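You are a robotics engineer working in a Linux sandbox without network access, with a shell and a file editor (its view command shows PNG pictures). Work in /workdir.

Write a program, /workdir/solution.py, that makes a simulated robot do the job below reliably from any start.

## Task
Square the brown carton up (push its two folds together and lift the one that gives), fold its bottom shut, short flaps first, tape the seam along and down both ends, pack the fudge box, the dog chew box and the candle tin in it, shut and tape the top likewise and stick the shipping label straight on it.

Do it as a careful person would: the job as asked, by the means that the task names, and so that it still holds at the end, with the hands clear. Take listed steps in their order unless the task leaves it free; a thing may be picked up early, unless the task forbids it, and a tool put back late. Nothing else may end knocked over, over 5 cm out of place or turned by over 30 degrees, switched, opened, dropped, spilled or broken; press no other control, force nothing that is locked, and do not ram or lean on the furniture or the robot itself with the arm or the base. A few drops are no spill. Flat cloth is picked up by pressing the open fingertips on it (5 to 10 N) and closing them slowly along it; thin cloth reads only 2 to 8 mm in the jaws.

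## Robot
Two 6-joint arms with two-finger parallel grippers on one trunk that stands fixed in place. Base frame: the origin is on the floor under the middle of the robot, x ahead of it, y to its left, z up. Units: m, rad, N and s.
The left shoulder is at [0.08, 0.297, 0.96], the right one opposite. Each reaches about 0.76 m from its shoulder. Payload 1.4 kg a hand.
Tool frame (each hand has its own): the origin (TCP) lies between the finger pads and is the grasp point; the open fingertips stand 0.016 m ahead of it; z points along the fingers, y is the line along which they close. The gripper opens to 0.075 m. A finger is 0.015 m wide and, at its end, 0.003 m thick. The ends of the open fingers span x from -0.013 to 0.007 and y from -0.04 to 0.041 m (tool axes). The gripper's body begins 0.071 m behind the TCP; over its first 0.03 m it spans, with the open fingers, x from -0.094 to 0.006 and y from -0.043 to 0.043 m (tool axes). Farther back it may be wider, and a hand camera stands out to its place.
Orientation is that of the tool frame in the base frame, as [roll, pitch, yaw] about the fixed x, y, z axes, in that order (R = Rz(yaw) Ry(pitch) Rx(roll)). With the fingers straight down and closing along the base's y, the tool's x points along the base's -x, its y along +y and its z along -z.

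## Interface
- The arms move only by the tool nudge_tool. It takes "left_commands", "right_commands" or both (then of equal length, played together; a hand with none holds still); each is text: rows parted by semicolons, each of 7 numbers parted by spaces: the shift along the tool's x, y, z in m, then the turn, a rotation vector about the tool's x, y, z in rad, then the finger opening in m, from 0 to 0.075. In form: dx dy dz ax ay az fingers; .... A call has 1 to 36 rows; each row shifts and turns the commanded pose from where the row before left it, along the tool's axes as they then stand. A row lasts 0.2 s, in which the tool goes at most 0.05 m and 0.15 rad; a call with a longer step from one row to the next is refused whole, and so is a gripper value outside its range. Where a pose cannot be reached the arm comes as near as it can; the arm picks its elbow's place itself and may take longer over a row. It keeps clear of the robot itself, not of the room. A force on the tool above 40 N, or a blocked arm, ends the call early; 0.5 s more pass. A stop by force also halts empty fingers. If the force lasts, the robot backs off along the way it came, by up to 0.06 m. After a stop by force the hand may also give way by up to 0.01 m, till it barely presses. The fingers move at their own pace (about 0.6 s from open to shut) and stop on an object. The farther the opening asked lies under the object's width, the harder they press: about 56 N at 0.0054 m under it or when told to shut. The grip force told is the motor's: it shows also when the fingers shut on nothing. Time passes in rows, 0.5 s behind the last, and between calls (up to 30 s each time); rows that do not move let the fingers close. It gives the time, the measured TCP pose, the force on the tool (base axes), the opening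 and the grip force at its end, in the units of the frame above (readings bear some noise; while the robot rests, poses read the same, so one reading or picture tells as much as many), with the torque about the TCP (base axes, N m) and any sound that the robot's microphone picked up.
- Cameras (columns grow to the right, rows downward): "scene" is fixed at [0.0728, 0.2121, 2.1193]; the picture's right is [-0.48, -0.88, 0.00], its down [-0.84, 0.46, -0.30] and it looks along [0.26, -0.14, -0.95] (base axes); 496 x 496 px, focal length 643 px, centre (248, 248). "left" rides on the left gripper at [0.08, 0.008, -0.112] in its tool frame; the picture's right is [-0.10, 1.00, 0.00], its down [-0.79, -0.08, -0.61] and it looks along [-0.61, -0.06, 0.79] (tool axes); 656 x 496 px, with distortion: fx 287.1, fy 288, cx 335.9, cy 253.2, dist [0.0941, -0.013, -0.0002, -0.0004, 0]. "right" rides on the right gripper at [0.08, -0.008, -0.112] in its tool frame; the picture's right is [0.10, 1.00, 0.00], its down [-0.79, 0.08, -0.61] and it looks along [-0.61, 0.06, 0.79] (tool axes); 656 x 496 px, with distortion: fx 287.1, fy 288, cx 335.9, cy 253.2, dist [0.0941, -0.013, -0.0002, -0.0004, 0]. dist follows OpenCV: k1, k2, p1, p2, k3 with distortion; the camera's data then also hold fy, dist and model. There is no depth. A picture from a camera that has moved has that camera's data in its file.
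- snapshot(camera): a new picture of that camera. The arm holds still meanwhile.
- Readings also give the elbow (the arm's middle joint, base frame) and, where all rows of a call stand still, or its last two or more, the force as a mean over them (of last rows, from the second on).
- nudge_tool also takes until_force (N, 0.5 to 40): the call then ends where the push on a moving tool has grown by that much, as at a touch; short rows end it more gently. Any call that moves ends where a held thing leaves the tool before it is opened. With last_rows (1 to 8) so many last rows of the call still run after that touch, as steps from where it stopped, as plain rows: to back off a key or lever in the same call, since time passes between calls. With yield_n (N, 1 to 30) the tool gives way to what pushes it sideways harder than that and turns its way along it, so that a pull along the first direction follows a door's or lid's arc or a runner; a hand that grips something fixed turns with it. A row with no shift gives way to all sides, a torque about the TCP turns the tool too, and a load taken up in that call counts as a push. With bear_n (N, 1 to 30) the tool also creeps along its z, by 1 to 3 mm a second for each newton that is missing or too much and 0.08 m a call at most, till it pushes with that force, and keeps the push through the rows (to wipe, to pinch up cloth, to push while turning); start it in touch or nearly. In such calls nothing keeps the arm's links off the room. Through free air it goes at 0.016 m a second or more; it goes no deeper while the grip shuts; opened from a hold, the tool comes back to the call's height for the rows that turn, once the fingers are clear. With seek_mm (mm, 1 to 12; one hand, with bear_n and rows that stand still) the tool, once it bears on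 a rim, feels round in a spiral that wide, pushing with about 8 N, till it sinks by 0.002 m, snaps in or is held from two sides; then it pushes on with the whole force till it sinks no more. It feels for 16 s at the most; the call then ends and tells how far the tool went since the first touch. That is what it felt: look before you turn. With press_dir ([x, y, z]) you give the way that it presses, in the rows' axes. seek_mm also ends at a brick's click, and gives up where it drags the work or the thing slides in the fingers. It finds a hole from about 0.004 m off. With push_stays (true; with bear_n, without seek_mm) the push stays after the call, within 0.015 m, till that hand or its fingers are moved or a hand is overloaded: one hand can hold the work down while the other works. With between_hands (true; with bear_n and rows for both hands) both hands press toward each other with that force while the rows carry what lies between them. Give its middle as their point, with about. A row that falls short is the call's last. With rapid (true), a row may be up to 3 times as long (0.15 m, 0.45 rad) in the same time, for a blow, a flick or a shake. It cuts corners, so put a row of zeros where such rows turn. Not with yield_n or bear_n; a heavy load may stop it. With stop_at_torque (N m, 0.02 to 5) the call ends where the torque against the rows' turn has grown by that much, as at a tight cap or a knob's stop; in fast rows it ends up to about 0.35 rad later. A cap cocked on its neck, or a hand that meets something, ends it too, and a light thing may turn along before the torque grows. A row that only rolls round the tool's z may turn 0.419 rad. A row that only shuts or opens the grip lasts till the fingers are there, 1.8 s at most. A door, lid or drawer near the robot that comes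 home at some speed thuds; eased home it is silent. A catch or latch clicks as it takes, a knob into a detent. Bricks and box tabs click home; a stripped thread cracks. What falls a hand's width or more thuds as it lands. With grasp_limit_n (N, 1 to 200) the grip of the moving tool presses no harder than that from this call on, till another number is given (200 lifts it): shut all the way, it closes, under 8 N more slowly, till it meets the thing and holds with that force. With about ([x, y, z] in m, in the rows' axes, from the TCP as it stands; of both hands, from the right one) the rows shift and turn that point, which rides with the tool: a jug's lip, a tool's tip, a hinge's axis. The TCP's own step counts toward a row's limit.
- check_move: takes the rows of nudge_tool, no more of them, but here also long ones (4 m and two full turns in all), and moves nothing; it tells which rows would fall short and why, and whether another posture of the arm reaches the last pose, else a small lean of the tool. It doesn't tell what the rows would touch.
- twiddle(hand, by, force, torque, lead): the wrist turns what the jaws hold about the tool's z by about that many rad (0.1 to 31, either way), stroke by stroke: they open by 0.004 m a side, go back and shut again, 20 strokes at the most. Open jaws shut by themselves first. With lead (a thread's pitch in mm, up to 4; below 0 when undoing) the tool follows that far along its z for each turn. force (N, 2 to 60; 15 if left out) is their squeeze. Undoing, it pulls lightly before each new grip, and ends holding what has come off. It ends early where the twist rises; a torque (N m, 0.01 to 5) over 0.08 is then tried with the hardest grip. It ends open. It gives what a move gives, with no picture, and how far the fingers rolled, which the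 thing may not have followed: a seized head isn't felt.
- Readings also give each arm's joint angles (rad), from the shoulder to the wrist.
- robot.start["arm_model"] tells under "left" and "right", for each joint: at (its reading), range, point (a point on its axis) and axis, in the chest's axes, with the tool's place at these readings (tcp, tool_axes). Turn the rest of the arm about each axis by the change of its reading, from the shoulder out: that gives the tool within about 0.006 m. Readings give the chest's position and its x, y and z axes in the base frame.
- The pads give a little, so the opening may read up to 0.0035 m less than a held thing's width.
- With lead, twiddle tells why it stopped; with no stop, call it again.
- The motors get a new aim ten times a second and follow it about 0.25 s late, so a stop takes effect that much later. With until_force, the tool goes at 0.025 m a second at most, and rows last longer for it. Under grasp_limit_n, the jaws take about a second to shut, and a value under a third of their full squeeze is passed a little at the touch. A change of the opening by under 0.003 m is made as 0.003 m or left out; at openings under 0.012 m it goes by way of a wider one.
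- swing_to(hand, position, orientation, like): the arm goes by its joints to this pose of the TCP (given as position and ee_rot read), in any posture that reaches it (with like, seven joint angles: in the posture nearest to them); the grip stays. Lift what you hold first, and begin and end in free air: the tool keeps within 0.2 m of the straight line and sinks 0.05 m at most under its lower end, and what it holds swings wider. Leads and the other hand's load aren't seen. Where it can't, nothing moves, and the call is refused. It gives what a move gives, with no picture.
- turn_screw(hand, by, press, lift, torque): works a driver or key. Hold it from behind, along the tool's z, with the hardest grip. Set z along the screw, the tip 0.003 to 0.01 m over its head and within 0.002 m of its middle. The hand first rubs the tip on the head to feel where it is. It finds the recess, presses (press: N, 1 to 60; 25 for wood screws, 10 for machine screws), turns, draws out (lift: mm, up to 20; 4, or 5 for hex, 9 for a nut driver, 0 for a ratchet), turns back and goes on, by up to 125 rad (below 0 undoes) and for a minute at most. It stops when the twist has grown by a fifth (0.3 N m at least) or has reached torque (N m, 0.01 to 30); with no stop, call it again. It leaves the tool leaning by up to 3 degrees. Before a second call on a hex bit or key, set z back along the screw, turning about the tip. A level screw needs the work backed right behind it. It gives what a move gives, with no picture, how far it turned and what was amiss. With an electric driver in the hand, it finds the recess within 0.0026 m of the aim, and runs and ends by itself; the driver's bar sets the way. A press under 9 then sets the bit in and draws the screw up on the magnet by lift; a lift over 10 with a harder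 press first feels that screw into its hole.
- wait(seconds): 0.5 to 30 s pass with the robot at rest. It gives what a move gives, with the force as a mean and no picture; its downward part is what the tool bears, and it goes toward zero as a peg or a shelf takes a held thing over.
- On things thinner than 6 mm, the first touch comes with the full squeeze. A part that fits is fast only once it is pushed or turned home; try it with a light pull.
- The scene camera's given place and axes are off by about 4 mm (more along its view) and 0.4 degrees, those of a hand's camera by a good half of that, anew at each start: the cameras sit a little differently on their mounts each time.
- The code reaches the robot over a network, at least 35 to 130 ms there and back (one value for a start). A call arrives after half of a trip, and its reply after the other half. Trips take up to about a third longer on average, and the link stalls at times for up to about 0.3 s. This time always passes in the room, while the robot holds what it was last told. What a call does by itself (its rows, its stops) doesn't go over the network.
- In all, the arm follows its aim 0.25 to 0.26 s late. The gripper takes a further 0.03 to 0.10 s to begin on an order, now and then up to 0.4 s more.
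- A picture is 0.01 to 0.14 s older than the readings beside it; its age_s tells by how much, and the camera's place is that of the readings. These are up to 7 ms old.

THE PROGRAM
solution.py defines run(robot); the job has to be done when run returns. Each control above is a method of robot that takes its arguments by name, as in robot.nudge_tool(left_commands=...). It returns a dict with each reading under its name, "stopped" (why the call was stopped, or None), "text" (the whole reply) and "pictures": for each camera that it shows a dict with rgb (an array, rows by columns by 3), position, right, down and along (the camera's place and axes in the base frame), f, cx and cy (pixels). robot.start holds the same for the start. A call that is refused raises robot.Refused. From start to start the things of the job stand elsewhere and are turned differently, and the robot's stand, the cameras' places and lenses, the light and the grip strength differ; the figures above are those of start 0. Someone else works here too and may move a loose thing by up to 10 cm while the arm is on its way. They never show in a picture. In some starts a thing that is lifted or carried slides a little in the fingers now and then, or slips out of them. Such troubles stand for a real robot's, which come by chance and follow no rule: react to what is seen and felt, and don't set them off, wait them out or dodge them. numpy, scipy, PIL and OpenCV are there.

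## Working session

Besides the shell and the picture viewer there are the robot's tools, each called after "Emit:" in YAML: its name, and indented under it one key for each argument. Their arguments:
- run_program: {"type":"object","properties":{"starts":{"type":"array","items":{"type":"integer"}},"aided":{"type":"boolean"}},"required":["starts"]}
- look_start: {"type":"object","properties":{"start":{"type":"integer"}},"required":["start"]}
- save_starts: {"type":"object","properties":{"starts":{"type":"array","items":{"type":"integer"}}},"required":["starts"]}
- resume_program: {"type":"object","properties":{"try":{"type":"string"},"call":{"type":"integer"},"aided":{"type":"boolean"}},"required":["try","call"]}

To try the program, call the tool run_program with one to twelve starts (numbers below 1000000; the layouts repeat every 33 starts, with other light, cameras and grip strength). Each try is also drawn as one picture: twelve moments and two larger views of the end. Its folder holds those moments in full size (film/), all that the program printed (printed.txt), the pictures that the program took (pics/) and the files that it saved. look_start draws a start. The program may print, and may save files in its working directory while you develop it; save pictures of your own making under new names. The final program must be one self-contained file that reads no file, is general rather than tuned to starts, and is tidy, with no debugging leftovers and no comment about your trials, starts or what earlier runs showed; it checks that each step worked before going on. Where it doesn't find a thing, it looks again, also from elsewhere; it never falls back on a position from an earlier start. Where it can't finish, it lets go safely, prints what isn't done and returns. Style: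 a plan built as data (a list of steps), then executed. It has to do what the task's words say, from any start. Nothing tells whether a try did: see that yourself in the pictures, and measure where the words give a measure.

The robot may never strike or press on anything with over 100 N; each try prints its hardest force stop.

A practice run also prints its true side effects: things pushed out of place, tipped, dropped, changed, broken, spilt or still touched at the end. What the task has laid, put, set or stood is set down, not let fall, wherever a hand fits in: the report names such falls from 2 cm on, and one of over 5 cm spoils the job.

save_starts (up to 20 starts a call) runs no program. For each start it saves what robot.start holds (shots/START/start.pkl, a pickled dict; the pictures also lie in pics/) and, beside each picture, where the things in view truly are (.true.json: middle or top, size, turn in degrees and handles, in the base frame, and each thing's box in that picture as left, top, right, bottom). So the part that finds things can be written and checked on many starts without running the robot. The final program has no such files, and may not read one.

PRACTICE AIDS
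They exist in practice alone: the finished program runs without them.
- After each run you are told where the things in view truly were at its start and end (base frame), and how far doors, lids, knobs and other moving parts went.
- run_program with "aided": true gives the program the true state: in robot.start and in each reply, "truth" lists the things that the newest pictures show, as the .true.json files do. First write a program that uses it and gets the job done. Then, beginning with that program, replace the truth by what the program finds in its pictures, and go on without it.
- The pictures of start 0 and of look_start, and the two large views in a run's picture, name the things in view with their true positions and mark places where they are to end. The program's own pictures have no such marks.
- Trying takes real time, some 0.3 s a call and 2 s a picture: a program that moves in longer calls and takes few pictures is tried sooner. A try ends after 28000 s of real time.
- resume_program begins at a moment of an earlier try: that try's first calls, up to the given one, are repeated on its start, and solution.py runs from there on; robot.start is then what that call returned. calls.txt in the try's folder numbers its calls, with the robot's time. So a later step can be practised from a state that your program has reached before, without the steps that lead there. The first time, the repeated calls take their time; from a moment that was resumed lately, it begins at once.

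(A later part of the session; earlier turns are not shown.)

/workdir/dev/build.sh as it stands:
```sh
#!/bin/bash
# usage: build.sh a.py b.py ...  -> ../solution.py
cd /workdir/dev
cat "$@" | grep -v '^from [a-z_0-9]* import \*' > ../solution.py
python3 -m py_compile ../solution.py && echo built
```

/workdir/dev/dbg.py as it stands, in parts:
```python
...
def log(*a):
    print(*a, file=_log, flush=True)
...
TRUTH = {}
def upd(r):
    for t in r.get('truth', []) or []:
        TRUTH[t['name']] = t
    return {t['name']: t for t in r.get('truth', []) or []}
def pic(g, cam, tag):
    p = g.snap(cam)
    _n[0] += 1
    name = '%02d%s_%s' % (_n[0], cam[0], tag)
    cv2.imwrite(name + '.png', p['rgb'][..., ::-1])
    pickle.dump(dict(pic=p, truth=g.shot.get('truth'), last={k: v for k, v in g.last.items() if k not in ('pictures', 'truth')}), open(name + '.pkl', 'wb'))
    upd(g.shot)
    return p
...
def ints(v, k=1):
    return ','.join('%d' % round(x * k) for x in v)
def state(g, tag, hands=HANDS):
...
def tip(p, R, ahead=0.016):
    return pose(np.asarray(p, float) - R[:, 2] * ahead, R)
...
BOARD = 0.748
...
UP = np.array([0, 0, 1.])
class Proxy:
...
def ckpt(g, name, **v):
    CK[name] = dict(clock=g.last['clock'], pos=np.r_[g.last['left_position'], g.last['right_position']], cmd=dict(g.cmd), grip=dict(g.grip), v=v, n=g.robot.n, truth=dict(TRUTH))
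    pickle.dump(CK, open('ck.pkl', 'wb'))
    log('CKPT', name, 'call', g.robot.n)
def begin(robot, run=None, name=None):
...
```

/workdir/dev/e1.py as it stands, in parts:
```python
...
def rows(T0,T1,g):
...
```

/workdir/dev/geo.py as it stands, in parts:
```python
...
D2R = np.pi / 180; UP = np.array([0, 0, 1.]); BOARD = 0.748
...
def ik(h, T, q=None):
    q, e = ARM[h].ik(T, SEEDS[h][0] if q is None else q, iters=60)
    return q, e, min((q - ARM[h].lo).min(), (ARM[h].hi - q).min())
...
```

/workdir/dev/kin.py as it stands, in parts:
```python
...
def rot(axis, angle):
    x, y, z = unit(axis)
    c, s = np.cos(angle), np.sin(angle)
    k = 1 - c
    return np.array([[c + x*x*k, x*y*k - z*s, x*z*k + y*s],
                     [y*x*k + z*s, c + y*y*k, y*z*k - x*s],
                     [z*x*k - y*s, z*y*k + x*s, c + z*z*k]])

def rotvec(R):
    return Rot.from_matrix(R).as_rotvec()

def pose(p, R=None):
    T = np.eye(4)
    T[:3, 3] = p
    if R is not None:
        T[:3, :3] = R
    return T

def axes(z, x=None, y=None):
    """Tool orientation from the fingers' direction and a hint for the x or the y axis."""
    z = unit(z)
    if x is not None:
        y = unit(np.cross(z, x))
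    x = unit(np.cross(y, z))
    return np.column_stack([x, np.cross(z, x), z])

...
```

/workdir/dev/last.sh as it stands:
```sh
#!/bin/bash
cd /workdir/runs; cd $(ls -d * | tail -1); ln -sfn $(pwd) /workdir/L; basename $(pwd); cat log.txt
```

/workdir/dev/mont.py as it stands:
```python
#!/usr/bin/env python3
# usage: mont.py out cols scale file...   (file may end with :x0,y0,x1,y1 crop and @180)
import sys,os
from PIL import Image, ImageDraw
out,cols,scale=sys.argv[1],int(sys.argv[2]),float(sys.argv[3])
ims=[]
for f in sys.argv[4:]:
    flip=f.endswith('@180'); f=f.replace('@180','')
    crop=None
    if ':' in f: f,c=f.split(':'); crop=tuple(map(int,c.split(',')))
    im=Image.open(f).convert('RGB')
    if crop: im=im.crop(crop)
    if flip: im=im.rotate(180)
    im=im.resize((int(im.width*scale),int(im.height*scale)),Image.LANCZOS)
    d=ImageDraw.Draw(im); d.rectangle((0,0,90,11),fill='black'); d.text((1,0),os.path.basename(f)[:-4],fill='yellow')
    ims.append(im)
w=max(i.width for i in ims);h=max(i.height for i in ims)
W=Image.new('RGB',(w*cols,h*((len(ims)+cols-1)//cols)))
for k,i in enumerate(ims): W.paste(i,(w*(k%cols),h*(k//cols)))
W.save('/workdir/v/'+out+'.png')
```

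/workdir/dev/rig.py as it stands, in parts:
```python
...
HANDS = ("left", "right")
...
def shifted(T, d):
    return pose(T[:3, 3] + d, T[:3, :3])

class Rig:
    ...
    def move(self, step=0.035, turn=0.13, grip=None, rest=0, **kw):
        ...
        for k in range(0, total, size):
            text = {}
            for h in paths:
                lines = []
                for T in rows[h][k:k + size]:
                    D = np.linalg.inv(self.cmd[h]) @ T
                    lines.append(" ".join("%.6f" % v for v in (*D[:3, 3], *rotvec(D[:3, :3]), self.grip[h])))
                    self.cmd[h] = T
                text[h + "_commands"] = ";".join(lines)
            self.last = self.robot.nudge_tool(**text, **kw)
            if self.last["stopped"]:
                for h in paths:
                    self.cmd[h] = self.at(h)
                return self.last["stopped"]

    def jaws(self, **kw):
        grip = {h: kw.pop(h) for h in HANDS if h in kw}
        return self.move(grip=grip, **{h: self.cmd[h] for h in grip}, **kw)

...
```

Emit:
resume_program:
  try: "018_start11"
  call: 11
  aided: true

```text
start 11: the program ran to its end; ended at 54 s after 13 calls; force stops 0; side effects: parcel back is still touched; parcel left top is still touched; picture: runs/019_start11/film.png
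truly, at the start (base frame, m): brown carton middle [0.425, -0.005, 0.75], turned -90.0 degrees; fudge box middle [0.31, 0.24, 0.766], turned -86.0 degrees; brown carton inside top [0.38, -0.005, 0.836], turned -90.0 degrees; dog chew box middle [0.418, 0.236, 0.768], turned -146.0 degrees; candle tin middle [0.315, -0.355, 0.768], turned -90.0 degrees; shipping label middle [0.545, 0.26, 0.823], turned -90.0 degrees; brown carton left bottom flap middle [0.335, 0.03, 0.757], turned to 0.0 degrees (shut 90.0, open 0.0); brown carton back bottom flap middle [0.331, -0.175, 0.76], turned to 0.0 degrees (shut 90.0, open 0.0); brown carton front bottom flap middle [0.331, -0.005, 0.75], turned to 0.0 degrees (shut 90.0, open 0.0); brown carton left wall middle [0.425, 0.03, 0.757], turned to 2.0 degrees (shut 90.0, open 0.0); label feeder middle [0.571, 0.26, 0.785], turned -90.0 degrees; brown carton right bottom flap middle [0.335, -0.21, 0.753], turned to -0.0 degrees (shut 90.0, open 0.0); brown carton back wall middle [0.425, -0.175, 0.76], turned to 178.0 degrees (shut 90.0, open 0.0); brown carton left top flap middle [0.515, 0.03, 0.757], turned to 0.0 degrees (shut 90.0, open 0.0); grey packing board middle [0.45, -0.09, 0.744], turned -90.0 degrees; brown carton right wall middle [0.425, -0.21, 0.753], turned to 2.0 degrees (shut 90.0, open 0.0)
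truly, at the end (base frame, m): brown carton middle [0.435, 0.082, 0.75], turned -98.0 degrees; fudge box middle [0.294, 0.244, 0.766], turned -100.0 degrees; brown carton inside top [0.391, 0.088, 0.836], turned -98.0 degrees; dog chew box middle [0.416, 0.254, 0.768], turned -160.0 degrees; candle tin middle [0.315, -0.355, 0.768], turned -90.0 degrees; shipping label middle [0.545, 0.26, 0.823], turned -90.0 degrees; brown carton left wall middle [0.443, 0.138, 0.809], turned to 40.7 degrees (shut 90.0, open 0.0); brown carton left top flap middle [0.532, 0.126, 0.808], turned to 0.4 degrees (shut 90.0, open 0.0); brown carton back wall middle [0.417, -0.045, 0.864], turned to 139.3 degrees (shut 90.0, open 0.0); brown carton left bottom flap middle [0.354, 0.151, 0.809], turned to 0.0 degrees (shut 90.0, open 0.0); brown carton back top flap middle [0.51, -0.058, 0.864], turned to -0.1 degrees (shut 90.0, open 0.0); brown carton right top flap middle [0.498, -0.114, 0.806], turned to 1.0 degrees (shut 90.0, open 0.0); brown carton front top flap middle [0.528, 0.069, 0.75], turned to 0.8 degrees (shut 90.0, open 0.0); brown carton right wall middle [0.409, -0.102, 0.806], turned to 40.7 degrees (shut 90.0, open 0.0); brown carton back bottom flap middle [0.324, -0.032, 0.864], turned to 0.1 degrees (shut 90.0, open 0.0); brown carton front bottom flap middle [0.342, 0.095, 0.75], turned to 0.6 degrees (shut 90.0, open 0.0)
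truly, parts that move: brown carton left bottom flap turns from 90 (shut) to 0 (open) degrees: 0 at the start, 0 to 0 on the way, 0 at the end; brown carton back bottom flap turns from 90 (shut) to 0 (open) degrees: 0 at the start, 0 to 0.1 on the way, 0.1 at the end; brown carton front bottom flap turns from 90 (shut) to 0 (open) degrees: 0 at the start, 0 to 0.7 on the way, 0.6 at the end; brown carton left wall turns from 90 (shut) to 0 (open) degrees: 2 at the start, 2 to 135 on the way, 40.7 at the end; brown carton right bottom flap turns from 90 (shut) to 0 (open) degrees: -0 at the start, -0 to -0 on the way, -0 at the end; brown carton back wall turns from 90 (shut) to 0 (open) degrees: 178 at the start, 45 to 178 on the way, 139.3 at the end; brown carton left top flap turns from 90 (shut) to 0 (open) degrees: 0 at the start, 0 to 0.4 on the way, 0.4 at the end; brown carton right wall turns from 90 (shut) to 0 (open) degrees: 2 at the start, 2 to 135 on the way, 40.7 at the end
```

```bash
cd /workdir; dev/last.sh | cut -c1-400;  python3 dev/mont.py a 3 0.9 L/0*.png
```

```text
019_start11
resumed 27.5 27.5 0,0,0,0,0,0
top t32 C[451,-90,750 y-86 t0] L[545,260,823 y-90 t0] Fu[310,240,766 y-86 t0] Do[418,236,768 y-146 t0] Ti[315,-355,768 y-90 t0] bb=0 fb=1 rb=0 bt=0 ft=0 rt=0 W=135 |r 447,-97,885 e2,-1,7 r0,0,0 F0,-1,2 w30.0
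back t36 C[452,-61,750 y-87 t0] lb=0 lt=0 W=71 |r 453,-275,935 e2,3,3 r0,-1,0 F0,1,0 w30.0
  !unreach right 451,-328,962 0.006 [-0.19  0.75  0.91  1.54  1.23 -0.21]
  !unreach left 446,76,833 0.006 [ 0.3   0.84  2.5  -1.54  0.69 -1.41]
pre t42 |l 453,79,840 e7,3,8 r0,-2,0 F-1,1,4 w75.0 |r 445,-254,836 e0,-1,3 r0,-1,0 F0,-1,1 w74.7
    l:446,33,833 r:460,-210,832 b:455,-116,914
CKPT pre call 16
squeeze t44 C[470,-84,750 y-88 t0] W=90 |l 470,56,842 e24,30,10 r0,-3,7 F-1,9,4 w74.7 |r 455,-222,840 e10,-19,6 r-1,-3,-3 F-1,-10,4 w74.5
    l:467,38,837 r:473,-206,837 b:470,-84,923
lift t46 C[461,-73,823 y-86 t5] W=84 |l 462,64,907 e18,30,-20 r3,2,8 F2,7,-3 w75.0 |r 454,-212,923 e11,-18,-4 r-1,0,-4 F3,-8,-3 w74.7
    l:456,47,900 r:471,-195,919 b:466,-75,996
turn t50 C[429,-18,789 y-98 t19] ft=1 W=47 |l 454,35,936 e2,0,5 r0,-2,0 F-3,0,1 w75.0 |r 453,-198,931 e0,-4,-1 r0,-1,0 F-3,0,0 w74.7
    r:409,-165,907 l:440,63,830 b:420,-84,948
down t52 C[441,38,777 y-106 t13] W=30 |l 456,31,897 e4,-3,11 r-2,-2,0 F-1,0,2 w75.0 |r 454,-195,886 e1,-1,-1 r-1,-1,0 F-2,0,0 w74.7
    r:392,-135,864 l:456,93,811 b:407,-80,898
  !unreach right 453,-244,887 0.011 [-0.27  1.03  1.26  1.54  0.63  1.13]
open t54 C[435,82,750 y-98 t0] Fu[294,244,766 y-100 t0] Do[416,254,768 y-160 t0] rt=1 W=41 |l 455,81,892 e2,-4,6 r-1,-2,0 F-4,-2,0 w75.0 |r 454,-235,887 e1,10,0 r0,0,0 F-2,2,-1 w74.7
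    l:443,138,809 b:417,-45,864 r:409,-102,806
CKPT stood call 23
```

View /workdir/v/a.png

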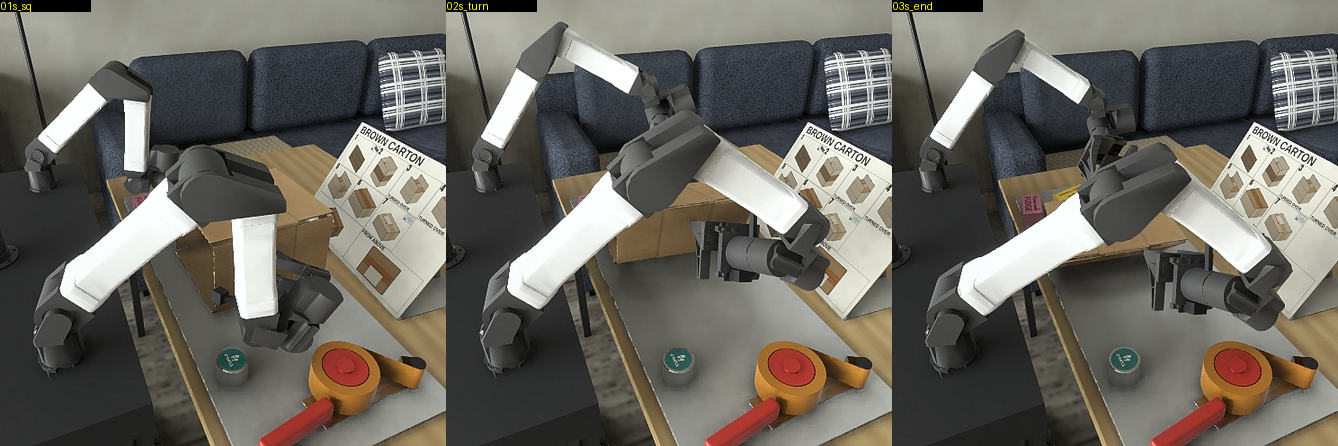

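```bash
cd /workdir; ls L/film; python3 dev/mont.py a 3 1.3 $(ls L/film/* | tail -6 | sed 's/$/:60,60,400,400/')
```

```text
00_0s.png
01_6s.png
02_12s.png
03_19s.png
04_25s.png
05_32s.png
06_42s.png
07_44s.png
08_50s.png
09_50s.png
10_54s.png
11_54s.png
```

View /workdir/v/a.png

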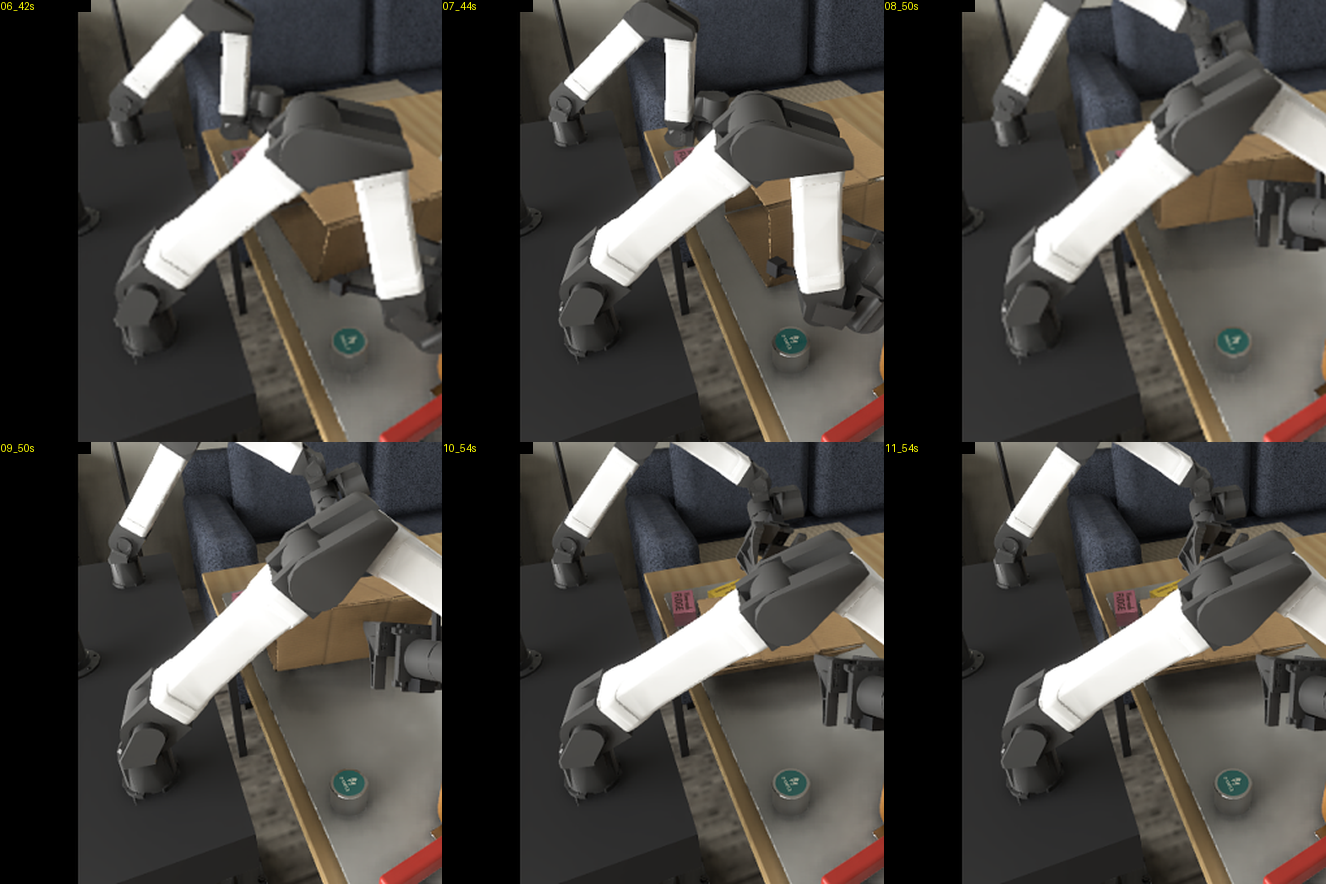

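```bash
cd /workdir/dev
cat > t4.py <<'E'
from geo import *
def best(h,T):
    b=(-9,None)
    a=np.arctan2(T[1,3]-(.3 if h=='left' else -.3),T[0,3]-.15)
    for s in ([a,.3,1.7,0,1.57,0],[a,.3,2.3,-1,1.57+a,0],[a,.3,2.3,-1,1.57-a,0]):
        q,e,m=ik(h,T,np.array(s))
        if e<.001 and m>b[0]: b=(m,q)
        if b[0]>.05: break
    return b
def R(b): return axes([np.cos(b*D2R),0,-np.sin(b*D2R)],y=[0,1,0])
if __name__=='__main__':
 print('beta -10..120')
 for cy in (-.08,0):
  for x,z in ((.345,.84),(.375,.84),(.40,.84),(.375,.88),(.38,.92),(.40,.96),(.36,.99),(.40,.99),(.45,.99)):
    print(cy,'%.3f %.2f'%(x,z),*[h[0]+' '+''.join('.' if m<0 else str(min(9,int(m*10))) for m in [best(h,pose([x,cy+s*.118,z],R(b)))[0] for b in range(-10,121,10)]) for h,s in (('left',1),('right',-1))])
E
python3 t4.py
```

```text
beta -10..120
-0.08 0.345 0.84 l ..35679997531. r ...01246797531
-0.08 0.375 0.84 l ..3678999742.. r ...1235798642.
-0.08 0.400 0.84 l ..3679998641.. r ...2346898631.
-0.08 0.375 0.88 l ..5679997531.. r ..01246897530.
-0.08 0.380 0.92 l .1567998641... r ..1245797531..
-0.08 0.400 0.96 l .356898642.... r .1245798631...
-0.08 0.360 0.99 l .446787531.... r .0245786531...
-0.08 0.400 0.99 l .456897530.... r .1346897420...
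-0.08 0.450 0.99 l 057789741..... r .346899741....
0 0.345 0.84 l ..023467986420 r ..023467986420
0 0.375 0.84 l ..03457898531. r ..03457898631.
0 0.400 0.84 l ..03568997530. r ..03568997530.
0 0.375 0.88 l ..23468986420. r ..23468986420.
0 0.380 0.92 l ..3457997530.. r ..3457997530..
0 0.400 0.96 l .2457997531... r .2457997531...
0 0.360 0.99 l .2457986420... r .2457986420...
0 0.400 0.99 l .346898642.... r .346898642....
0 0.450 0.99 l .467998630.... r .467998630....
```

```bash
cd /workdir/dev; cat > e8.py <<'E'
from dbg import *
def walls(g):
    log('   ',' '.join(n.split()[2][0]+':'+ints(t['centre'],1000) for n,t in upd(g.last).items() if n.endswith(' wall')))
def Rb(b): return axes([np.cos(b*D2R),0,-np.sin(b*D2R)],y=[0,1,0])
def run(robot):
    g,v=begin(robot,'018','held'); u=v['u']; up=UP; fw=np.cross(up,u)
    def RRf(th): return axes(-u*np.sin(th*D2R)-up*np.cos(th*D2R),x=[-1,0,0])
    def hook(a,push=0.0,dz=0.0):
        c=np.array(TRUTH['brown carton']['centre']); c[2]=BOARD
        f=c+u*0.12+0.17*(u*np.cos(a*D2R)+up*np.sin(a*D2R))+up*0.006
        return tip(f-u*(0.017+push)+up*(dz-0.005),RRf(20+max(0,a-90)*.3))
    g.move(left=shifted(g.cmd['left'],-u*.08+up*.04))
    g.move(right=[hook(a,0.004,-0.02+(a-100)/35*.012) for a in np.linspace(100,133,6)],step=0.015,rest=2); state(g,'top',['right'])
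    g.move(right=[hook(a,-0.008,0.014) for a in np.linspace(133,65,8)],step=0.015); state(g,'back',['right'])
    W=TRUTH['brown carton right wall']['now']*D2R
    c=np.array(TRUTH['brown carton']['centre'])+.085*(u*np.cos(W)+up*np.sin(W))
    g.move(right=shifted(g.cmd['right'],u*0.03+up*0.03))
    S=dict(left=1,right=-1); Y=np.array([0,1.,0])
    P={h:c-fw*.115-u*S[h]*.12 for h in HANDS}
    g.move(**{h:[pose(P[h]+[-.05,0,.15],Rb(60)),pose(P[h]+[-.06,0,.05],Rb(45)),pose(P[h]+[-.045,0,.012],Rb(35)),pose(P[h],Rb(25))] for h in HANDS},grip=dict(left=.05,right=.05),step=.025,rest=1); state(g,'pre'); walls(g)
    ckpt(g,'pre',c=c)
    g.jaws(left=0,right=0,grasp_limit_n=20); state(g,'pinch'); walls(g)
    pic(g,'scene','sq')
    p0=(P['left']+P['right'])/2
    def corner(a,zp): # pinch point from the pivot corner
        return rot(Y,a*D2R)@np.array([-.25,0,zp])
    zp=p0[2]-BOARD
    K0=p0-corner(0,zp); K1=np.array([.45-.087,-.08,BOARD])
    def at(a,s,lift): return K0+(K1-K0)*s+corner(a,zp)+up*lift
    g.move(**{h:[pose(at(a,a/62,.02*min(1,a/10))+Y*S[h]*.12,Rb(25+a)) for a in np.linspace(5,62,8)] for h in HANDS},step=.02,turn=.09,rest=2); state(g,'turn'); walls(g)
    pic(g,'scene','turn')
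    g.move(**{h:pose(at(62,1,-.008)+Y*S[h]*.12,Rb(85)) for h in HANDS},step=.01); state(g,'touch'); walls(g)
    g.jaws(left=0,right=0,grasp_limit_n=3); state(g,'light'); walls(g)
    g.move(**{h:[pose(at(a,1,-.008)+Y*S[h]*.12,Rb(85-(a-62)*.35)) for a in np.linspace(66,90,5)] for h in HANDS},step=.01,rest=2); state(g,'drag'); walls(g)
    g.jaws(left=.05,right=.05); state(g,'open'); walls(g)
    ckpt(g,'stood')
    pic(g,'scene','end')
E
./build.sh kin.py rig.py dbg.py e8.py
```

```text
built
```

Emit:
resume_program:
  try: "018_start11"
  call: 11
  aided: true

```text
start 11: the program ran to its end; ended at 55 s after 14 calls; force stops 0; side effects: none; picture: runs/020_start11/film.png
truly, at the start (base frame, m): brown carton middle [0.425, -0.005, 0.75], turned -90.0 degrees; fudge box middle [0.31, 0.24, 0.766], turned -86.0 degrees; brown carton inside top [0.38, -0.005, 0.836], turned -90.0 degrees; dog chew box middle [0.418, 0.236, 0.768], turned -146.0 degrees; candle tin middle [0.315, -0.355, 0.768], turned -90.0 degrees; shipping label middle [0.545, 0.26, 0.823], turned -90.0 degrees; brown carton left bottom flap middle [0.335, 0.03, 0.757], turned to 0.0 degrees (shut 90.0, open 0.0); brown carton back bottom flap middle [0.331, -0.175, 0.76], turned to 0.0 degrees (shut 90.0, open 0.0); brown carton front bottom flap middle [0.331, -0.005, 0.75], turned to 0.0 degrees (shut 90.0, open 0.0); brown carton left wall middle [0.425, 0.03, 0.757], turned to 2.0 degrees (shut 90.0, open 0.0); label feeder middle [0.571, 0.26, 0.785], turned -90.0 degrees; brown carton right bottom flap middle [0.335, -0.21, 0.753], turned to -0.0 degrees (shut 90.0, open 0.0); brown carton back wall middle [0.425, -0.175, 0.76], turned to 178.0 degrees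 (shut 90.0, open 0.0); brown carton left top flap middle [0.515, 0.03, 0.757], turned to 0.0 degrees (shut 90.0, open 0.0); grey packing board middle [0.45, -0.09, 0.744], turned -90.0 degrees; brown carton right wall middle [0.425, -0.21, 0.753], turned to 2.0 degrees (shut 90.0, open 0.0)
truly, at the end (base frame, m): brown carton middle [0.452, -0.059, 0.75], turned -87.0 degrees; fudge box middle [0.31, 0.24, 0.766], turned -86.0 degrees; dog chew box middle [0.418, 0.236, 0.768], turned -146.0 degrees; candle tin middle [0.315, -0.355, 0.768], turned -90.0 degrees; shipping label middle [0.545, 0.26, 0.823], turned -90.0 degrees; brown carton back wall middle [0.455, -0.114, 0.914], turned to 108.8 degrees (shut 90.0, open 0.0); brown carton back bottom flap middle [0.361, -0.119, 0.914], turned to 0.0 degrees (shut 90.0, open 0.0); brown carton left wall middle [0.446, 0.035, 0.833], turned to 71.2 degrees (shut 90.0, open 0.0); brown carton right wall middle [0.461, -0.208, 0.832], turned to 71.2 degrees (shut 90.0, open 0.0); brown carton back top flap middle [0.549, -0.108, 0.914], turned to 0.0 degrees (shut 90.0, open 0.0); brown carton right bottom flap middle [0.371, -0.213, 0.831], turned to -0.0 degrees (shut 90.0, open 0.0); brown carton left bottom flap middle [0.357, 0.03, 0.833], turned to 0.0 degrees (shut 90.0, open 0.0); brown carton left top flap middle [0.536, 0.04, 0.833], turned to 0.0 degrees (shut 90.0, open 0.0); brown carton right top flap middle [0.55, -0.203, 0.831], turned to -0.0 degrees (shut 90.0, open 0.0); grey packing board middle [0.45, -0.091, 0.744], turned -90.0 degrees; brown carton front bottom flap middle [0.358, -0.065, 0.75], turned to 0.7 degrees (shut 90.0, open 0.0)
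truly, parts that move: brown carton left bottom flap turns from 90 (shut) to 0 (open) degrees: 0 at the start, 0 to 0 on the way, 0 at the end; brown carton back bottom flap turns from 90 (shut) to 0 (open) degrees: 0 at the start, 0 to 0 on the way, 0 at the end; brown carton front bottom flap turns from 90 (shut) to 0 (open) degrees: 0 at the start, 0 to 0.7 on the way, 0.7 at the end; brown carton left wall turns from 90 (shut) to 0 (open) degrees: 2 at the start, 2 to 135 on the way, 71.2 at the end; brown carton right bottom flap turns from 90 (shut) to 0 (open) degrees: -0 at the start, -0 to -0 on the way, -0 at the end; brown carton back wall turns from 90 (shut) to 0 (open) degrees: 178 at the start, 45 to 178 on the way, 108.8 at the end; brown carton left top flap turns from 90 (shut) to 0 (open) degrees: 0 at the start, 0 to 0 on the way, 0 at the end; brown carton right wall turns from 90 (shut) to 0 (open) degrees: 2 at the start, 2 to 135 on the way, 71.2 at the end
```

```bash
cd /workdir; dev/last.sh | cut -c1-400;  python3 dev/mont.py a 3 0.9 L/0*.png
```

```text
020_start11
resumed 27.5 27.5 0,0,0,0,0,0
top t32 C[451,-89,750 y-86 t0] L[545,260,823 y-90 t0] Fu[310,240,766 y-86 t0] Ti[315,-355,768 y-90 t0] bb=0 fb=1 lb=0 rb=0 bt=0 rt=0 W=135 |r 447,-96,884 e2,-1,6 r0,0,0 F2,-1,3 w30.0
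back t36 C[452,-59,750 y-87 t0] G[439,-466,777 y10 t0] W=71 |r 452,-274,936 e1,3,4 r0,-1,0 F-1,1,0 w30.0
pre t41 |l 284,33,864 e-53,-1,33 r0,16,0 F0,0,1 w49.8 |r 288,-205,862 e-49,1,32 r0,15,0 F-1,0,1 w50.0
    l:446,35,833 r:461,-208,832 b:455,-114,914
CKPT pre call 16
pinch t45 |l 283,35,861 e-54,1,30 r0,15,0 F0,0,0 w0.0 |r 288,-207,861 e-49,0,31 r0,15,0 F0,0,0 w0.0
    l:446,35,833 r:461,-208,832 b:455,-114,914
  !unreach left 318,40,1027 0.029 [0.72 0.52 0.96 1.54 1.61 0.72]
turn t48 Do[418,236,768 y-146 t0] |l 296,39,1032 e-22,-1,5 r0,-4,0 F-2,2,-3 w0.0 |r 301,-203,1036 e-17,-3,9 r0,-2,0 F-3,0,-3 w0.0
    b:455,-114,914 l:446,35,833 r:461,-208,832
touch t49 |l 299,38,1002 e-19,-1,2 r0,-3,0 F3,-4,2 w0.0 |r 304,-201,1010 e-15,-1,10 r0,-1,0 F2,0,1 w0.0
    b:455,-114,914 l:446,35,833 r:461,-208,832
light t50 |l 299,38,1001 e-19,-1,2 r0,-3,0 F1,-2,1 w0.0 |r 304,-201,1009 e-15,-1,10 r0,-1,0 F1,0,1 w0.0
    b:455,-114,914 l:446,35,833 r:461,-208,832
drag t54 |l 424,38,1005 e-21,-2,15 r0,-3,0 F-3,2,-2 w0.0 |r 427,-201,1002 e-18,-1,12 r0,-1,0 F-3,-1,-2 w0.0
    b:455,-114,914 r:461,-208,832 l:446,35,833
open t55 |l 426,39,1005 e-20,-1,15 r0,-4,0 F-1,0,-1 w49.8 |r 429,-202,1002 e-17,-2,12 r0,-1,0 F0,0,0 w50.0
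    b:455,-114,914 l:446,35,833 r:461,-208,832
CKPT stood call 24
```

View /workdir/v/a.png

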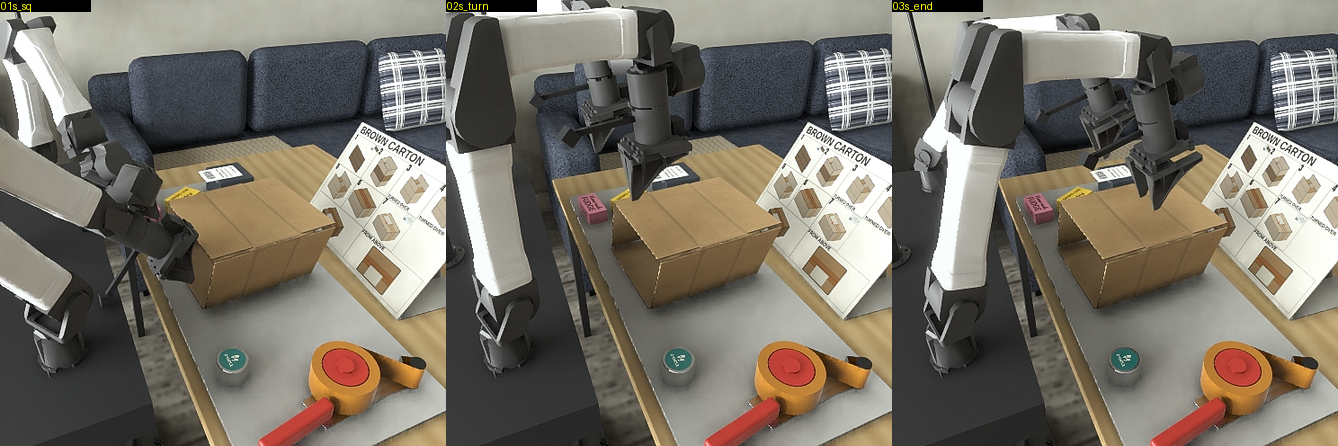

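```bash
cd /workdir/dev; cat > e9.py <<'E'
from dbg import *
def Rb(b): return axes([np.cos(b*D2R),0,-np.sin(b*D2R)],y=[0,1,0])
def run(robot):
    g,v=begin(robot)
    def chk(h,Ts):
        c=g.cmd[h]; rows=[]
        for T in Ts:
            D=np.linalg.inv(c)@T; c=T
            rows.append(' '.join('%.5f'%x for x in (*D[:3,3],*rotvec(D[:3,:3]),.05)))
        r=robot.check_move(**{h+'_commands':';'.join(rows)})
        return r
    r=chk('right',[pose([.337,-.2,.83],Rb(25))]); log(list(r), r['text'])
    for x,z,b in ((.337,.83,35),(.36,.83,25),(.38,.83,25),(.40,.83,25),(.42,.83,25),(.40,.83,15),(.42,.83,15),(.45,.83,15),(.38,.87,25),(.36,.87,25),(.36,.9,25),(.38,.9,15)):
        log(x,z,b,chk('right',[pose([.42,-.2,.95],Rb(50)),pose([x,-.2,z],Rb(b))])['text'][:260].replace('\n',' '))
    g.move(right=[pose([.3,-.2,.95],Rb(60)),pose([.337,-.2,.83],Rb(25))]); log(g.last['text'][:600]); state(g,'a',['right'])
    g.move(right=pose([.42,-.2,.95],Rb(50))); state(g,'b',['right'])
E
./build.sh kin.py rig.py dbg.py e9.py; python3 - <<'E'
import pickle,numpy as np
p=pickle.load(open('/workdir/runs/020_start11/03s_end.pkl','rb'))['pic']
def ray(u,v,z):
    d=np.array(p['along'])+np.array(p['right'])*(u-p['cx'])/p['f']+np.array(p['down'])*(v-p['cy'])/p['f']; o=np.array(p['position']); return (o+d*(z-o[2])/d[2]).round(3)
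print(p['position'])
for u,v in ((66,393),(165,465),(90,190),(52,190)): print(u,v,[ray(u,v,z) for z in (.893,.87)])
E
```

```text
built
[ 0.1185 -0.787   1.3586]
66 393 [array([ 0.055, -0.335,  0.893]), array([ 0.052, -0.313,  0.87 ])]
165 465 [array([ 0.148, -0.478,  0.893]), array([ 0.149, -0.463,  0.87 ])]
90 190 [array([0.15 , 0.275, 0.893]), array([0.151, 0.327, 0.87 ])]
52 190 [array([0.067, 0.309, 0.893]), array([0.064, 0.363, 0.87 ])]
```

Emit:
run_program:
  starts: [11]
  aided: true

```text
start 11: the program ran to its end; ended at 5 s after 15 calls; force stops 0; side effects: none; picture: runs/021_start11/film.png
truly, at the start (base frame, m): brown carton middle [0.425, -0.005, 0.75], turned -90.0 degrees; fudge box middle [0.31, 0.24, 0.766], turned -86.0 degrees; brown carton inside top [0.38, -0.005, 0.836], turned -90.0 degrees; dog chew box middle [0.418, 0.236, 0.768], turned -146.0 degrees; candle tin middle [0.315, -0.355, 0.768], turned -90.0 degrees; shipping label middle [0.545, 0.26, 0.823], turned -90.0 degrees; brown carton left bottom flap middle [0.335, 0.03, 0.757], turned to 0.0 degrees (shut 90.0, open 0.0); brown carton back bottom flap middle [0.331, -0.175, 0.76], turned to 0.0 degrees (shut 90.0, open 0.0); brown carton front bottom flap middle [0.331, -0.005, 0.75], turned to 0.0 degrees (shut 90.0, open 0.0); brown carton left wall middle [0.425, 0.03, 0.757], turned to 2.0 degrees (shut 90.0, open 0.0); label feeder middle [0.571, 0.26, 0.785], turned -90.0 degrees; brown carton right bottom flap middle [0.335, -0.21, 0.753], turned to -0.0 degrees (shut 90.0, open 0.0); brown carton back wall middle [0.425, -0.175, 0.76], turned to 178.0 degrees (shut 90.0, open 0.0); brown carton left top flap middle [0.515, 0.03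, 0.757], turned to 0.0 degrees (shut 90.0, open 0.0); grey packing board middle [0.45, -0.09, 0.744], turned -90.0 degrees; brown carton right wall middle [0.425, -0.21, 0.753], turned to 2.0 degrees (shut 90.0, open 0.0)
truly, at the end (base frame, m): brown carton middle [0.425, -0.005, 0.75], turned -90.0 degrees; fudge box middle [0.31, 0.24, 0.766], turned -86.0 degrees; brown carton inside top [0.38, -0.005, 0.836], turned -90.0 degrees; dog chew box middle [0.418, 0.236, 0.768], turned -146.0 degrees; candle tin middle [0.315, -0.355, 0.768], turned -90.0 degrees; shipping label middle [0.545, 0.26, 0.823], turned -90.0 degrees; brown carton back wall middle [0.425, -0.175, 0.76], turned to 178.0 degrees (shut 90.0, open 0.0); brown carton right wall middle [0.425, -0.21, 0.753], turned to 2.0 degrees (shut 90.0, open 0.0); brown carton back bottom flap middle [0.331, -0.175, 0.76], turned to 0.0 degrees (shut 90.0, open 0.0); brown carton right bottom flap middle [0.335, -0.21, 0.753], turned to -0.0 degrees (shut 90.0, open 0.0); brown carton back top flap middle [0.519, -0.175, 0.76], turned to 0.0 degrees (shut 90.0, open 0.0); brown carton right top flap middle [0.515, -0.21, 0.753], turned to -0.0 degrees (shut 90.0, open 0.0); grey packing board middle [0.45, -0.09, 0.744], turned -90.0 degrees; brown carton left bottom flap middle [0.335, 0.03, 0.757], turned to 0.0 degrees (shut 90.0, open 0.0); brown carton front bottom flap middle [0.331, -0.005, 0.75], turned to 0.0 degrees (shut 90.0, open 0.0); brown carton left wall middle [0.425, 0.03, 0.757], turned to 2.0 degrees (shut 90.0, open 0.0)
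truly, parts that move: brown carton left bottom flap turns from 90 (shut) to 0 (open) degrees: 0 at the start, 0 to 0 on the way, 0 at the end; brown carton back bottom flap turns from 90 (shut) to 0 (open) degrees: 0 at the start, 0 to 0 on the way, 0 at the end; brown carton front bottom flap turns from 90 (shut) to 0 (open) degrees: 0 at the start, 0 to 0 on the way, 0 at the end; brown carton left wall turns from 90 (shut) to 0 (open) degrees: 2 at the start, 2 to 2 on the way, 2 at the end; brown carton right bottom flap turns from 90 (shut) to 0 (open) degrees: -0 at the start, -0 to -0 on the way, -0 at the end; brown carton back wall turns from 90 (shut) to 0 (open) degrees: 178 at the start, 178 to 178 on the way, 178 at the end; brown carton left top flap turns from 90 (shut) to 0 (open) degrees: 0 at the start, 0 to 0 on the way, 0 at the end; brown carton right wall turns from 90 (shut) to 0 (open) degrees: 2 at the start, 2 to 2 on the way, 2 at the end
```

```bash
cd /workdir; dev/last.sh | cut -c1-600
```

```text
021_start11
['stopped', 'text', 'every row is in reach', 'truth', 'pictures'] every row is in reach
0.337 0.83 35 every row is in reach
0.36 0.83 25 every row is in reach
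0.38 0.83 25 every row is in reach
0.4 0.83 25 every row is in reach
0.42 0.83 25 every row is in reach
0.4 0.83 15 every row is in reach
0.42 0.83 15 every row is in reach
0.45 0.83 15 every row is in reach
0.38 0.87 25 every row is in reach
0.36 0.87 25 every row is in reach
0.36 0.9 25 every row is in reach
0.38 0.9 15 every row is in reach
clock: 3.3
left_position: [0.3328, 0.2127, 0.9677]
left_ee_rot: [-3.138, 0.002, -3.14]
left_contact_force: [-0.3, 0.6, -0.1]
left_moment: [-0.02, -0.01, -0.03]
left_width: 0.075
left_gripper_force: 0.0
left_joint angles: [0.267, 0.213, 0.0, 1.637, 1.288, 1.569, 0.269]
left_elbow: [0.133, 0.2802, 1.2179]
right_position: [0.3405, -0.2005, 0.8331]
right_ee_rot: [3.117, 1.141, 3.117]
right_contact_force: [-0.5, 0.4, 3.0]
right_moment: [-0.01, 0.02, -0.01]
right_width: 0.075
right_gripper_force: 0.1
right_joint angles: [0.588, 0.115, 0.0, 3.018, -1.059, 2.098, 0.281]
right_elbow: [0.1018, -0.2721, 
a t3 C[425,-5,750 y-90 t0] L[545,260,823 y-90 t0] Fu[310,240,766 y-86 t0] Do[418,236,768 y-146 t0] Ti[315,-355,768 y-90 t0] bb=0 fb=0 lb=0 rb=0 bt=0 rt=0 W=2 |r 340,-200,833 e4,-1,3 r1,0,0 F0,0,3 w75.0
b t5 |r 418,-202,949 e-2,-2,-1 r0,-1,0 F-2,-2,-2 w75.0
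```

```bash
cd /workdir; cut -c1-200 runs/020_start11/calls.txt | sed -n 14,19p; cd dev; cat >> dbg.py <<'E'
_known = set(['stopped', 'text', 'clock', 'chest position', 'chest axes', 'truth', 'pictures'] + [h + k for h in HANDS for k in ('_position', '_ee_rot', '_contact_force', '_mean force', '_moment', '_width', '_gripper_force', '_joint angles', '_elbow', " joints allow a turn about the tool's z of")])
_getattr = Proxy.__getattr__
def _noisy(self, name):
    f = _getattr(self, name)
    def call(**kw):
        r = f(**kw)
        if name in ('nudge_tool', 'wait', 'swing_to'):
            ex = {k: v for k, v in r.items() if k not in _known}
            if ex: log('  extra', str(ex)[:330])
        return r
    return call
Proxy.__getattr__ = _noisy
E
python3 - <<'E'
s=open('e8.py').read()
s=s.replace("[pose(P[h]+[-.05,0,.15],Rb(60)),pose(P[h]+[-.06,0,.05],Rb(45)),pose(P[h]+[-.045,0,.012],Rb(35)),pose(P[h],Rb(25))]","[pose(P[h]+[-.03,-S[h]*-.07,.15],Rb(50)),pose(P[h]+[-.04,S[h]*.06,.02],Rb(40)),pose(P[h]+[-.043,0,.0],Rb(38)),pose(P[h],Rb(25))]")
s=s.replace("    g.move(right=shifted(g.cmd['right'],u*0.03+up*0.03))\n","    g.move(right=shifted(g.cmd['right'],u*0.03+up*0.03)); ckpt(g,'bent',c=c,u=u)\n")
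open('e8.py','w').write(s)
E
./build.sh kin.py rig.py dbg.py e8.py
```

```text
14 35.7 s nudge_tool
15 36.7 s nudge_tool
16 40.6 s nudge_tool
17 44.6 s nudge_tool
18 44.6 s snapshot
19 47.8 s nudge_tool
built
```

Emit:
resume_program:
  try: "018_start11"
  call: 11
  aided: true

```text
start 11: the program ran to its end; ended at 54 s after 14 calls; force stops 0; side effects: none; picture: runs/022_start11/film.png
truly, at the start (base frame, m): brown carton middle [0.425, -0.005, 0.75], turned -90.0 degrees; fudge box middle [0.31, 0.24, 0.766], turned -86.0 degrees; brown carton inside top [0.38, -0.005, 0.836], turned -90.0 degrees; dog chew box middle [0.418, 0.236, 0.768], turned -146.0 degrees; candle tin middle [0.315, -0.355, 0.768], turned -90.0 degrees; shipping label middle [0.545, 0.26, 0.823], turned -90.0 degrees; brown carton left bottom flap middle [0.335, 0.03, 0.757], turned to 0.0 degrees (shut 90.0, open 0.0); brown carton back bottom flap middle [0.331, -0.175, 0.76], turned to 0.0 degrees (shut 90.0, open 0.0); brown carton front bottom flap middle [0.331, -0.005, 0.75], turned to 0.0 degrees (shut 90.0, open 0.0); brown carton left wall middle [0.425, 0.03, 0.757], turned to 2.0 degrees (shut 90.0, open 0.0); label feeder middle [0.571, 0.26, 0.785], turned -90.0 degrees; brown carton right bottom flap middle [0.335, -0.21, 0.753], turned to -0.0 degrees (shut 90.0, open 0.0); brown carton back wall middle [0.425, -0.175, 0.76], turned to 178.0 degrees (shut 90.0, open 0.0); brown carton left top flap middle [0.515, 0.03, 0.757], turned to 0.0 degrees (shut 90.0, open 0.0); grey packing board middle [0.45, -0.09, 0.744], turned -90.0 degrees; brown carton right wall middle [0.425, -0.21, 0.753], turned to 2.0 degrees (shut 90.0, open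 0.0)
truly, at the end (base frame, m): brown carton middle [0.452, -0.061, 0.75], turned -87.0 degrees; fudge box middle [0.31, 0.24, 0.766], turned -86.0 degrees; dog chew box middle [0.418, 0.236, 0.768], turned -146.0 degrees; candle tin middle [0.315, -0.355, 0.768], turned -90.0 degrees; shipping label middle [0.545, 0.26, 0.823], turned -90.0 degrees; brown carton back wall middle [0.455, -0.116, 0.914], turned to 108.9 degrees (shut 90.0, open 0.0); brown carton right wall middle [0.46, -0.21, 0.832], turned to 71.1 degrees (shut 90.0, open 0.0); brown carton left wall middle [0.446, 0.033, 0.833], turned to 71.1 degrees (shut 90.0, open 0.0); brown carton back bottom flap middle [0.361, -0.121, 0.914], turned to 0.0 degrees (shut 90.0, open 0.0); brown carton right bottom flap middle [0.37, -0.215, 0.831], turned to -0.0 degrees (shut 90.0, open 0.0); brown carton left bottom flap middle [0.357, 0.028, 0.833], turned to 0.0 degrees (shut 90.0, open 0.0); brown carton back top flap middle [0.549, -0.111, 0.914], turned to 0.0 degrees (shut 90.0, open 0.0); brown carton right top flap middle [0.55, -0.205, 0.831], turned to -0.0 degrees (shut 90.0, open 0.0); red tape gun middle [0.439, -0.466, 0.777], turned 10.0 degrees; label feeder middle [0.571, 0.26, 0.785], turned -90.0 degrees; grey packing board middle [0.45, -0.091, 0.744], turned -90.0 degrees
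truly, parts that move: brown carton left bottom flap turns from 90 (shut) to 0 (open) degrees: 0 at the start, 0 to 0 on the way, 0 at the end; brown carton back bottom flap turns from 90 (shut) to 0 (open) degrees: 0 at the start, 0 to 0 on the way, 0 at the end; brown carton front bottom flap turns from 90 (shut) to 0 (open) degrees: 0 at the start, 0 to 0.7 on the way, 0.7 at the end; brown carton left wall turns from 90 (shut) to 0 (open) degrees: 2 at the start, 2 to 135 on the way, 71.1 at the end; brown carton right bottom flap turns from 90 (shut) to 0 (open) degrees: -0 at the start, -0 to -0 on the way, -0 at the end; brown carton back wall turns from 90 (shut) to 0 (open) degrees: 178 at the start, 45 to 178 on the way, 108.9 at the end; brown carton left top flap turns from 90 (shut) to 0 (open) degrees: 0 at the start, 0 to 0 on the way, 0 at the end; brown carton right wall turns from 90 (shut) to 0 (open) degrees: 2 at the start, 2 to 135 on the way, 71.1 at the end
```

```bash
cd /workdir; dev/last.sh | cut -c1-400;  python3 dev/mont.py a 3 0.9 L/0*.png
```

```text
022_start11
resumed 27.5 27.5 0,0,0,0,0,0
top t32 C[451,-90,750 y-86 t0] L[545,260,823 y-90 t0] Fu[310,240,766 y-86 t0] Ti[315,-355,768 y-90 t0] bb=0 fb=1 lb=0 rb=0 bt=0 rt=0 W=135 |r 447,-97,885 e2,-1,7 r0,0,0 F0,-1,2 w30.0
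back t36 C[452,-61,750 y-87 t0] G[439,-466,777 y10 t0] W=71 |r 453,-275,935 e2,3,3 r0,-1,0 F0,1,0 w30.0
CKPT bent call 15
  extra {'left hand out of reach, approached as far as the arm can': "row 13 (row 13: the arm would meet the robot's body; short by 0.011 m and 0.017 rad)", 'right hand out of reach, approached as far as the arm can': "row 13 (row 13: the arm would meet the robot's body; short by 0.008 m and 0.017 rad)"}
pre t40 |l 299,94,862 e-38,62,31 r0,16,0 F1,0,1 w49.8 |r 301,-267,861 e-36,-59,31 r0,15,0 F0,-1,2 w50.0
    l:446,33,833 r:460,-210,832 b:455,-116,914
CKPT pre call 16
pinch t44 |l 299,94,860 e-38,63,30 r0,16,0 F0,0,0 w0.0 |r 300,-268,858 e-37,-59,28 r0,16,0 F0,0,0 w0.0
    l:446,33,833 r:460,-210,832 b:455,-116,914
  !unreach left 318,40,1027 0.029 [0.72 0.52 0.97 1.54 1.61 0.72]
  extra {'left hand out of reach, approached as far as the arm can': 'row 14 (row 14: joint 4 at its end (1 is at the shoulder); short by 0.008 m and 0.07 rad)', 'right hand out of reach, approached as far as the arm can': 'row 14 (row 14: joint 4 at its end (1 is at the shoulder); short by 0.004 m and 0.035 rad)'}
turn t47 Do[418,236,768 y-146 t0] |l 315,99,1033 e-4,59,6 r0,-1,0 F-1,1,-1 w0.0 |r 316,-262,1037 e-2,-62,9 r0,1,0 F-2,0,-2 w0.0
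    b:455,-116,914 l:446,33,833 r:460,-210,832
touch t48 |l 318,99,1004 e-1,59,4 r0,-1,0 F2,-2,1 w0.0 |r 319,-261,1009 e0,-61,9 r0,2,0 F3,0,1 w0.0
    b:455,-116,914 l:446,33,833 r:460,-210,832
light t49 |l 318,98,1003 e-1,59,4 r0,-1,0 F2,-1,1 w0.0 |r 319,-260,1009 e0,-60,9 r0,2,0 F1,-1,1 w0.0
    b:455,-116,914 l:446,33,833 r:460,-210,832
drag t53 |l 441,98,1001 e-5,58,11 r-1,-1,0 F-4,2,-2 w0.0 |r 442,-260,996 e-4,-60,6 r0,2,0 F-1,0,0 w0.0
    b:455,-116,914 r:460,-210,832 l:446,33,833
open t54 |l 444,98,1000 e-2,58,10 r0,-1,0 F0,0,0 w50.0 |r 444,-260,996 e-2,-60,6 r0,2,0 F-2,0,-1 w50.0
    b:455,-116,914 r:460,-210,832 l:446,33,833
CKPT stood call 24
```

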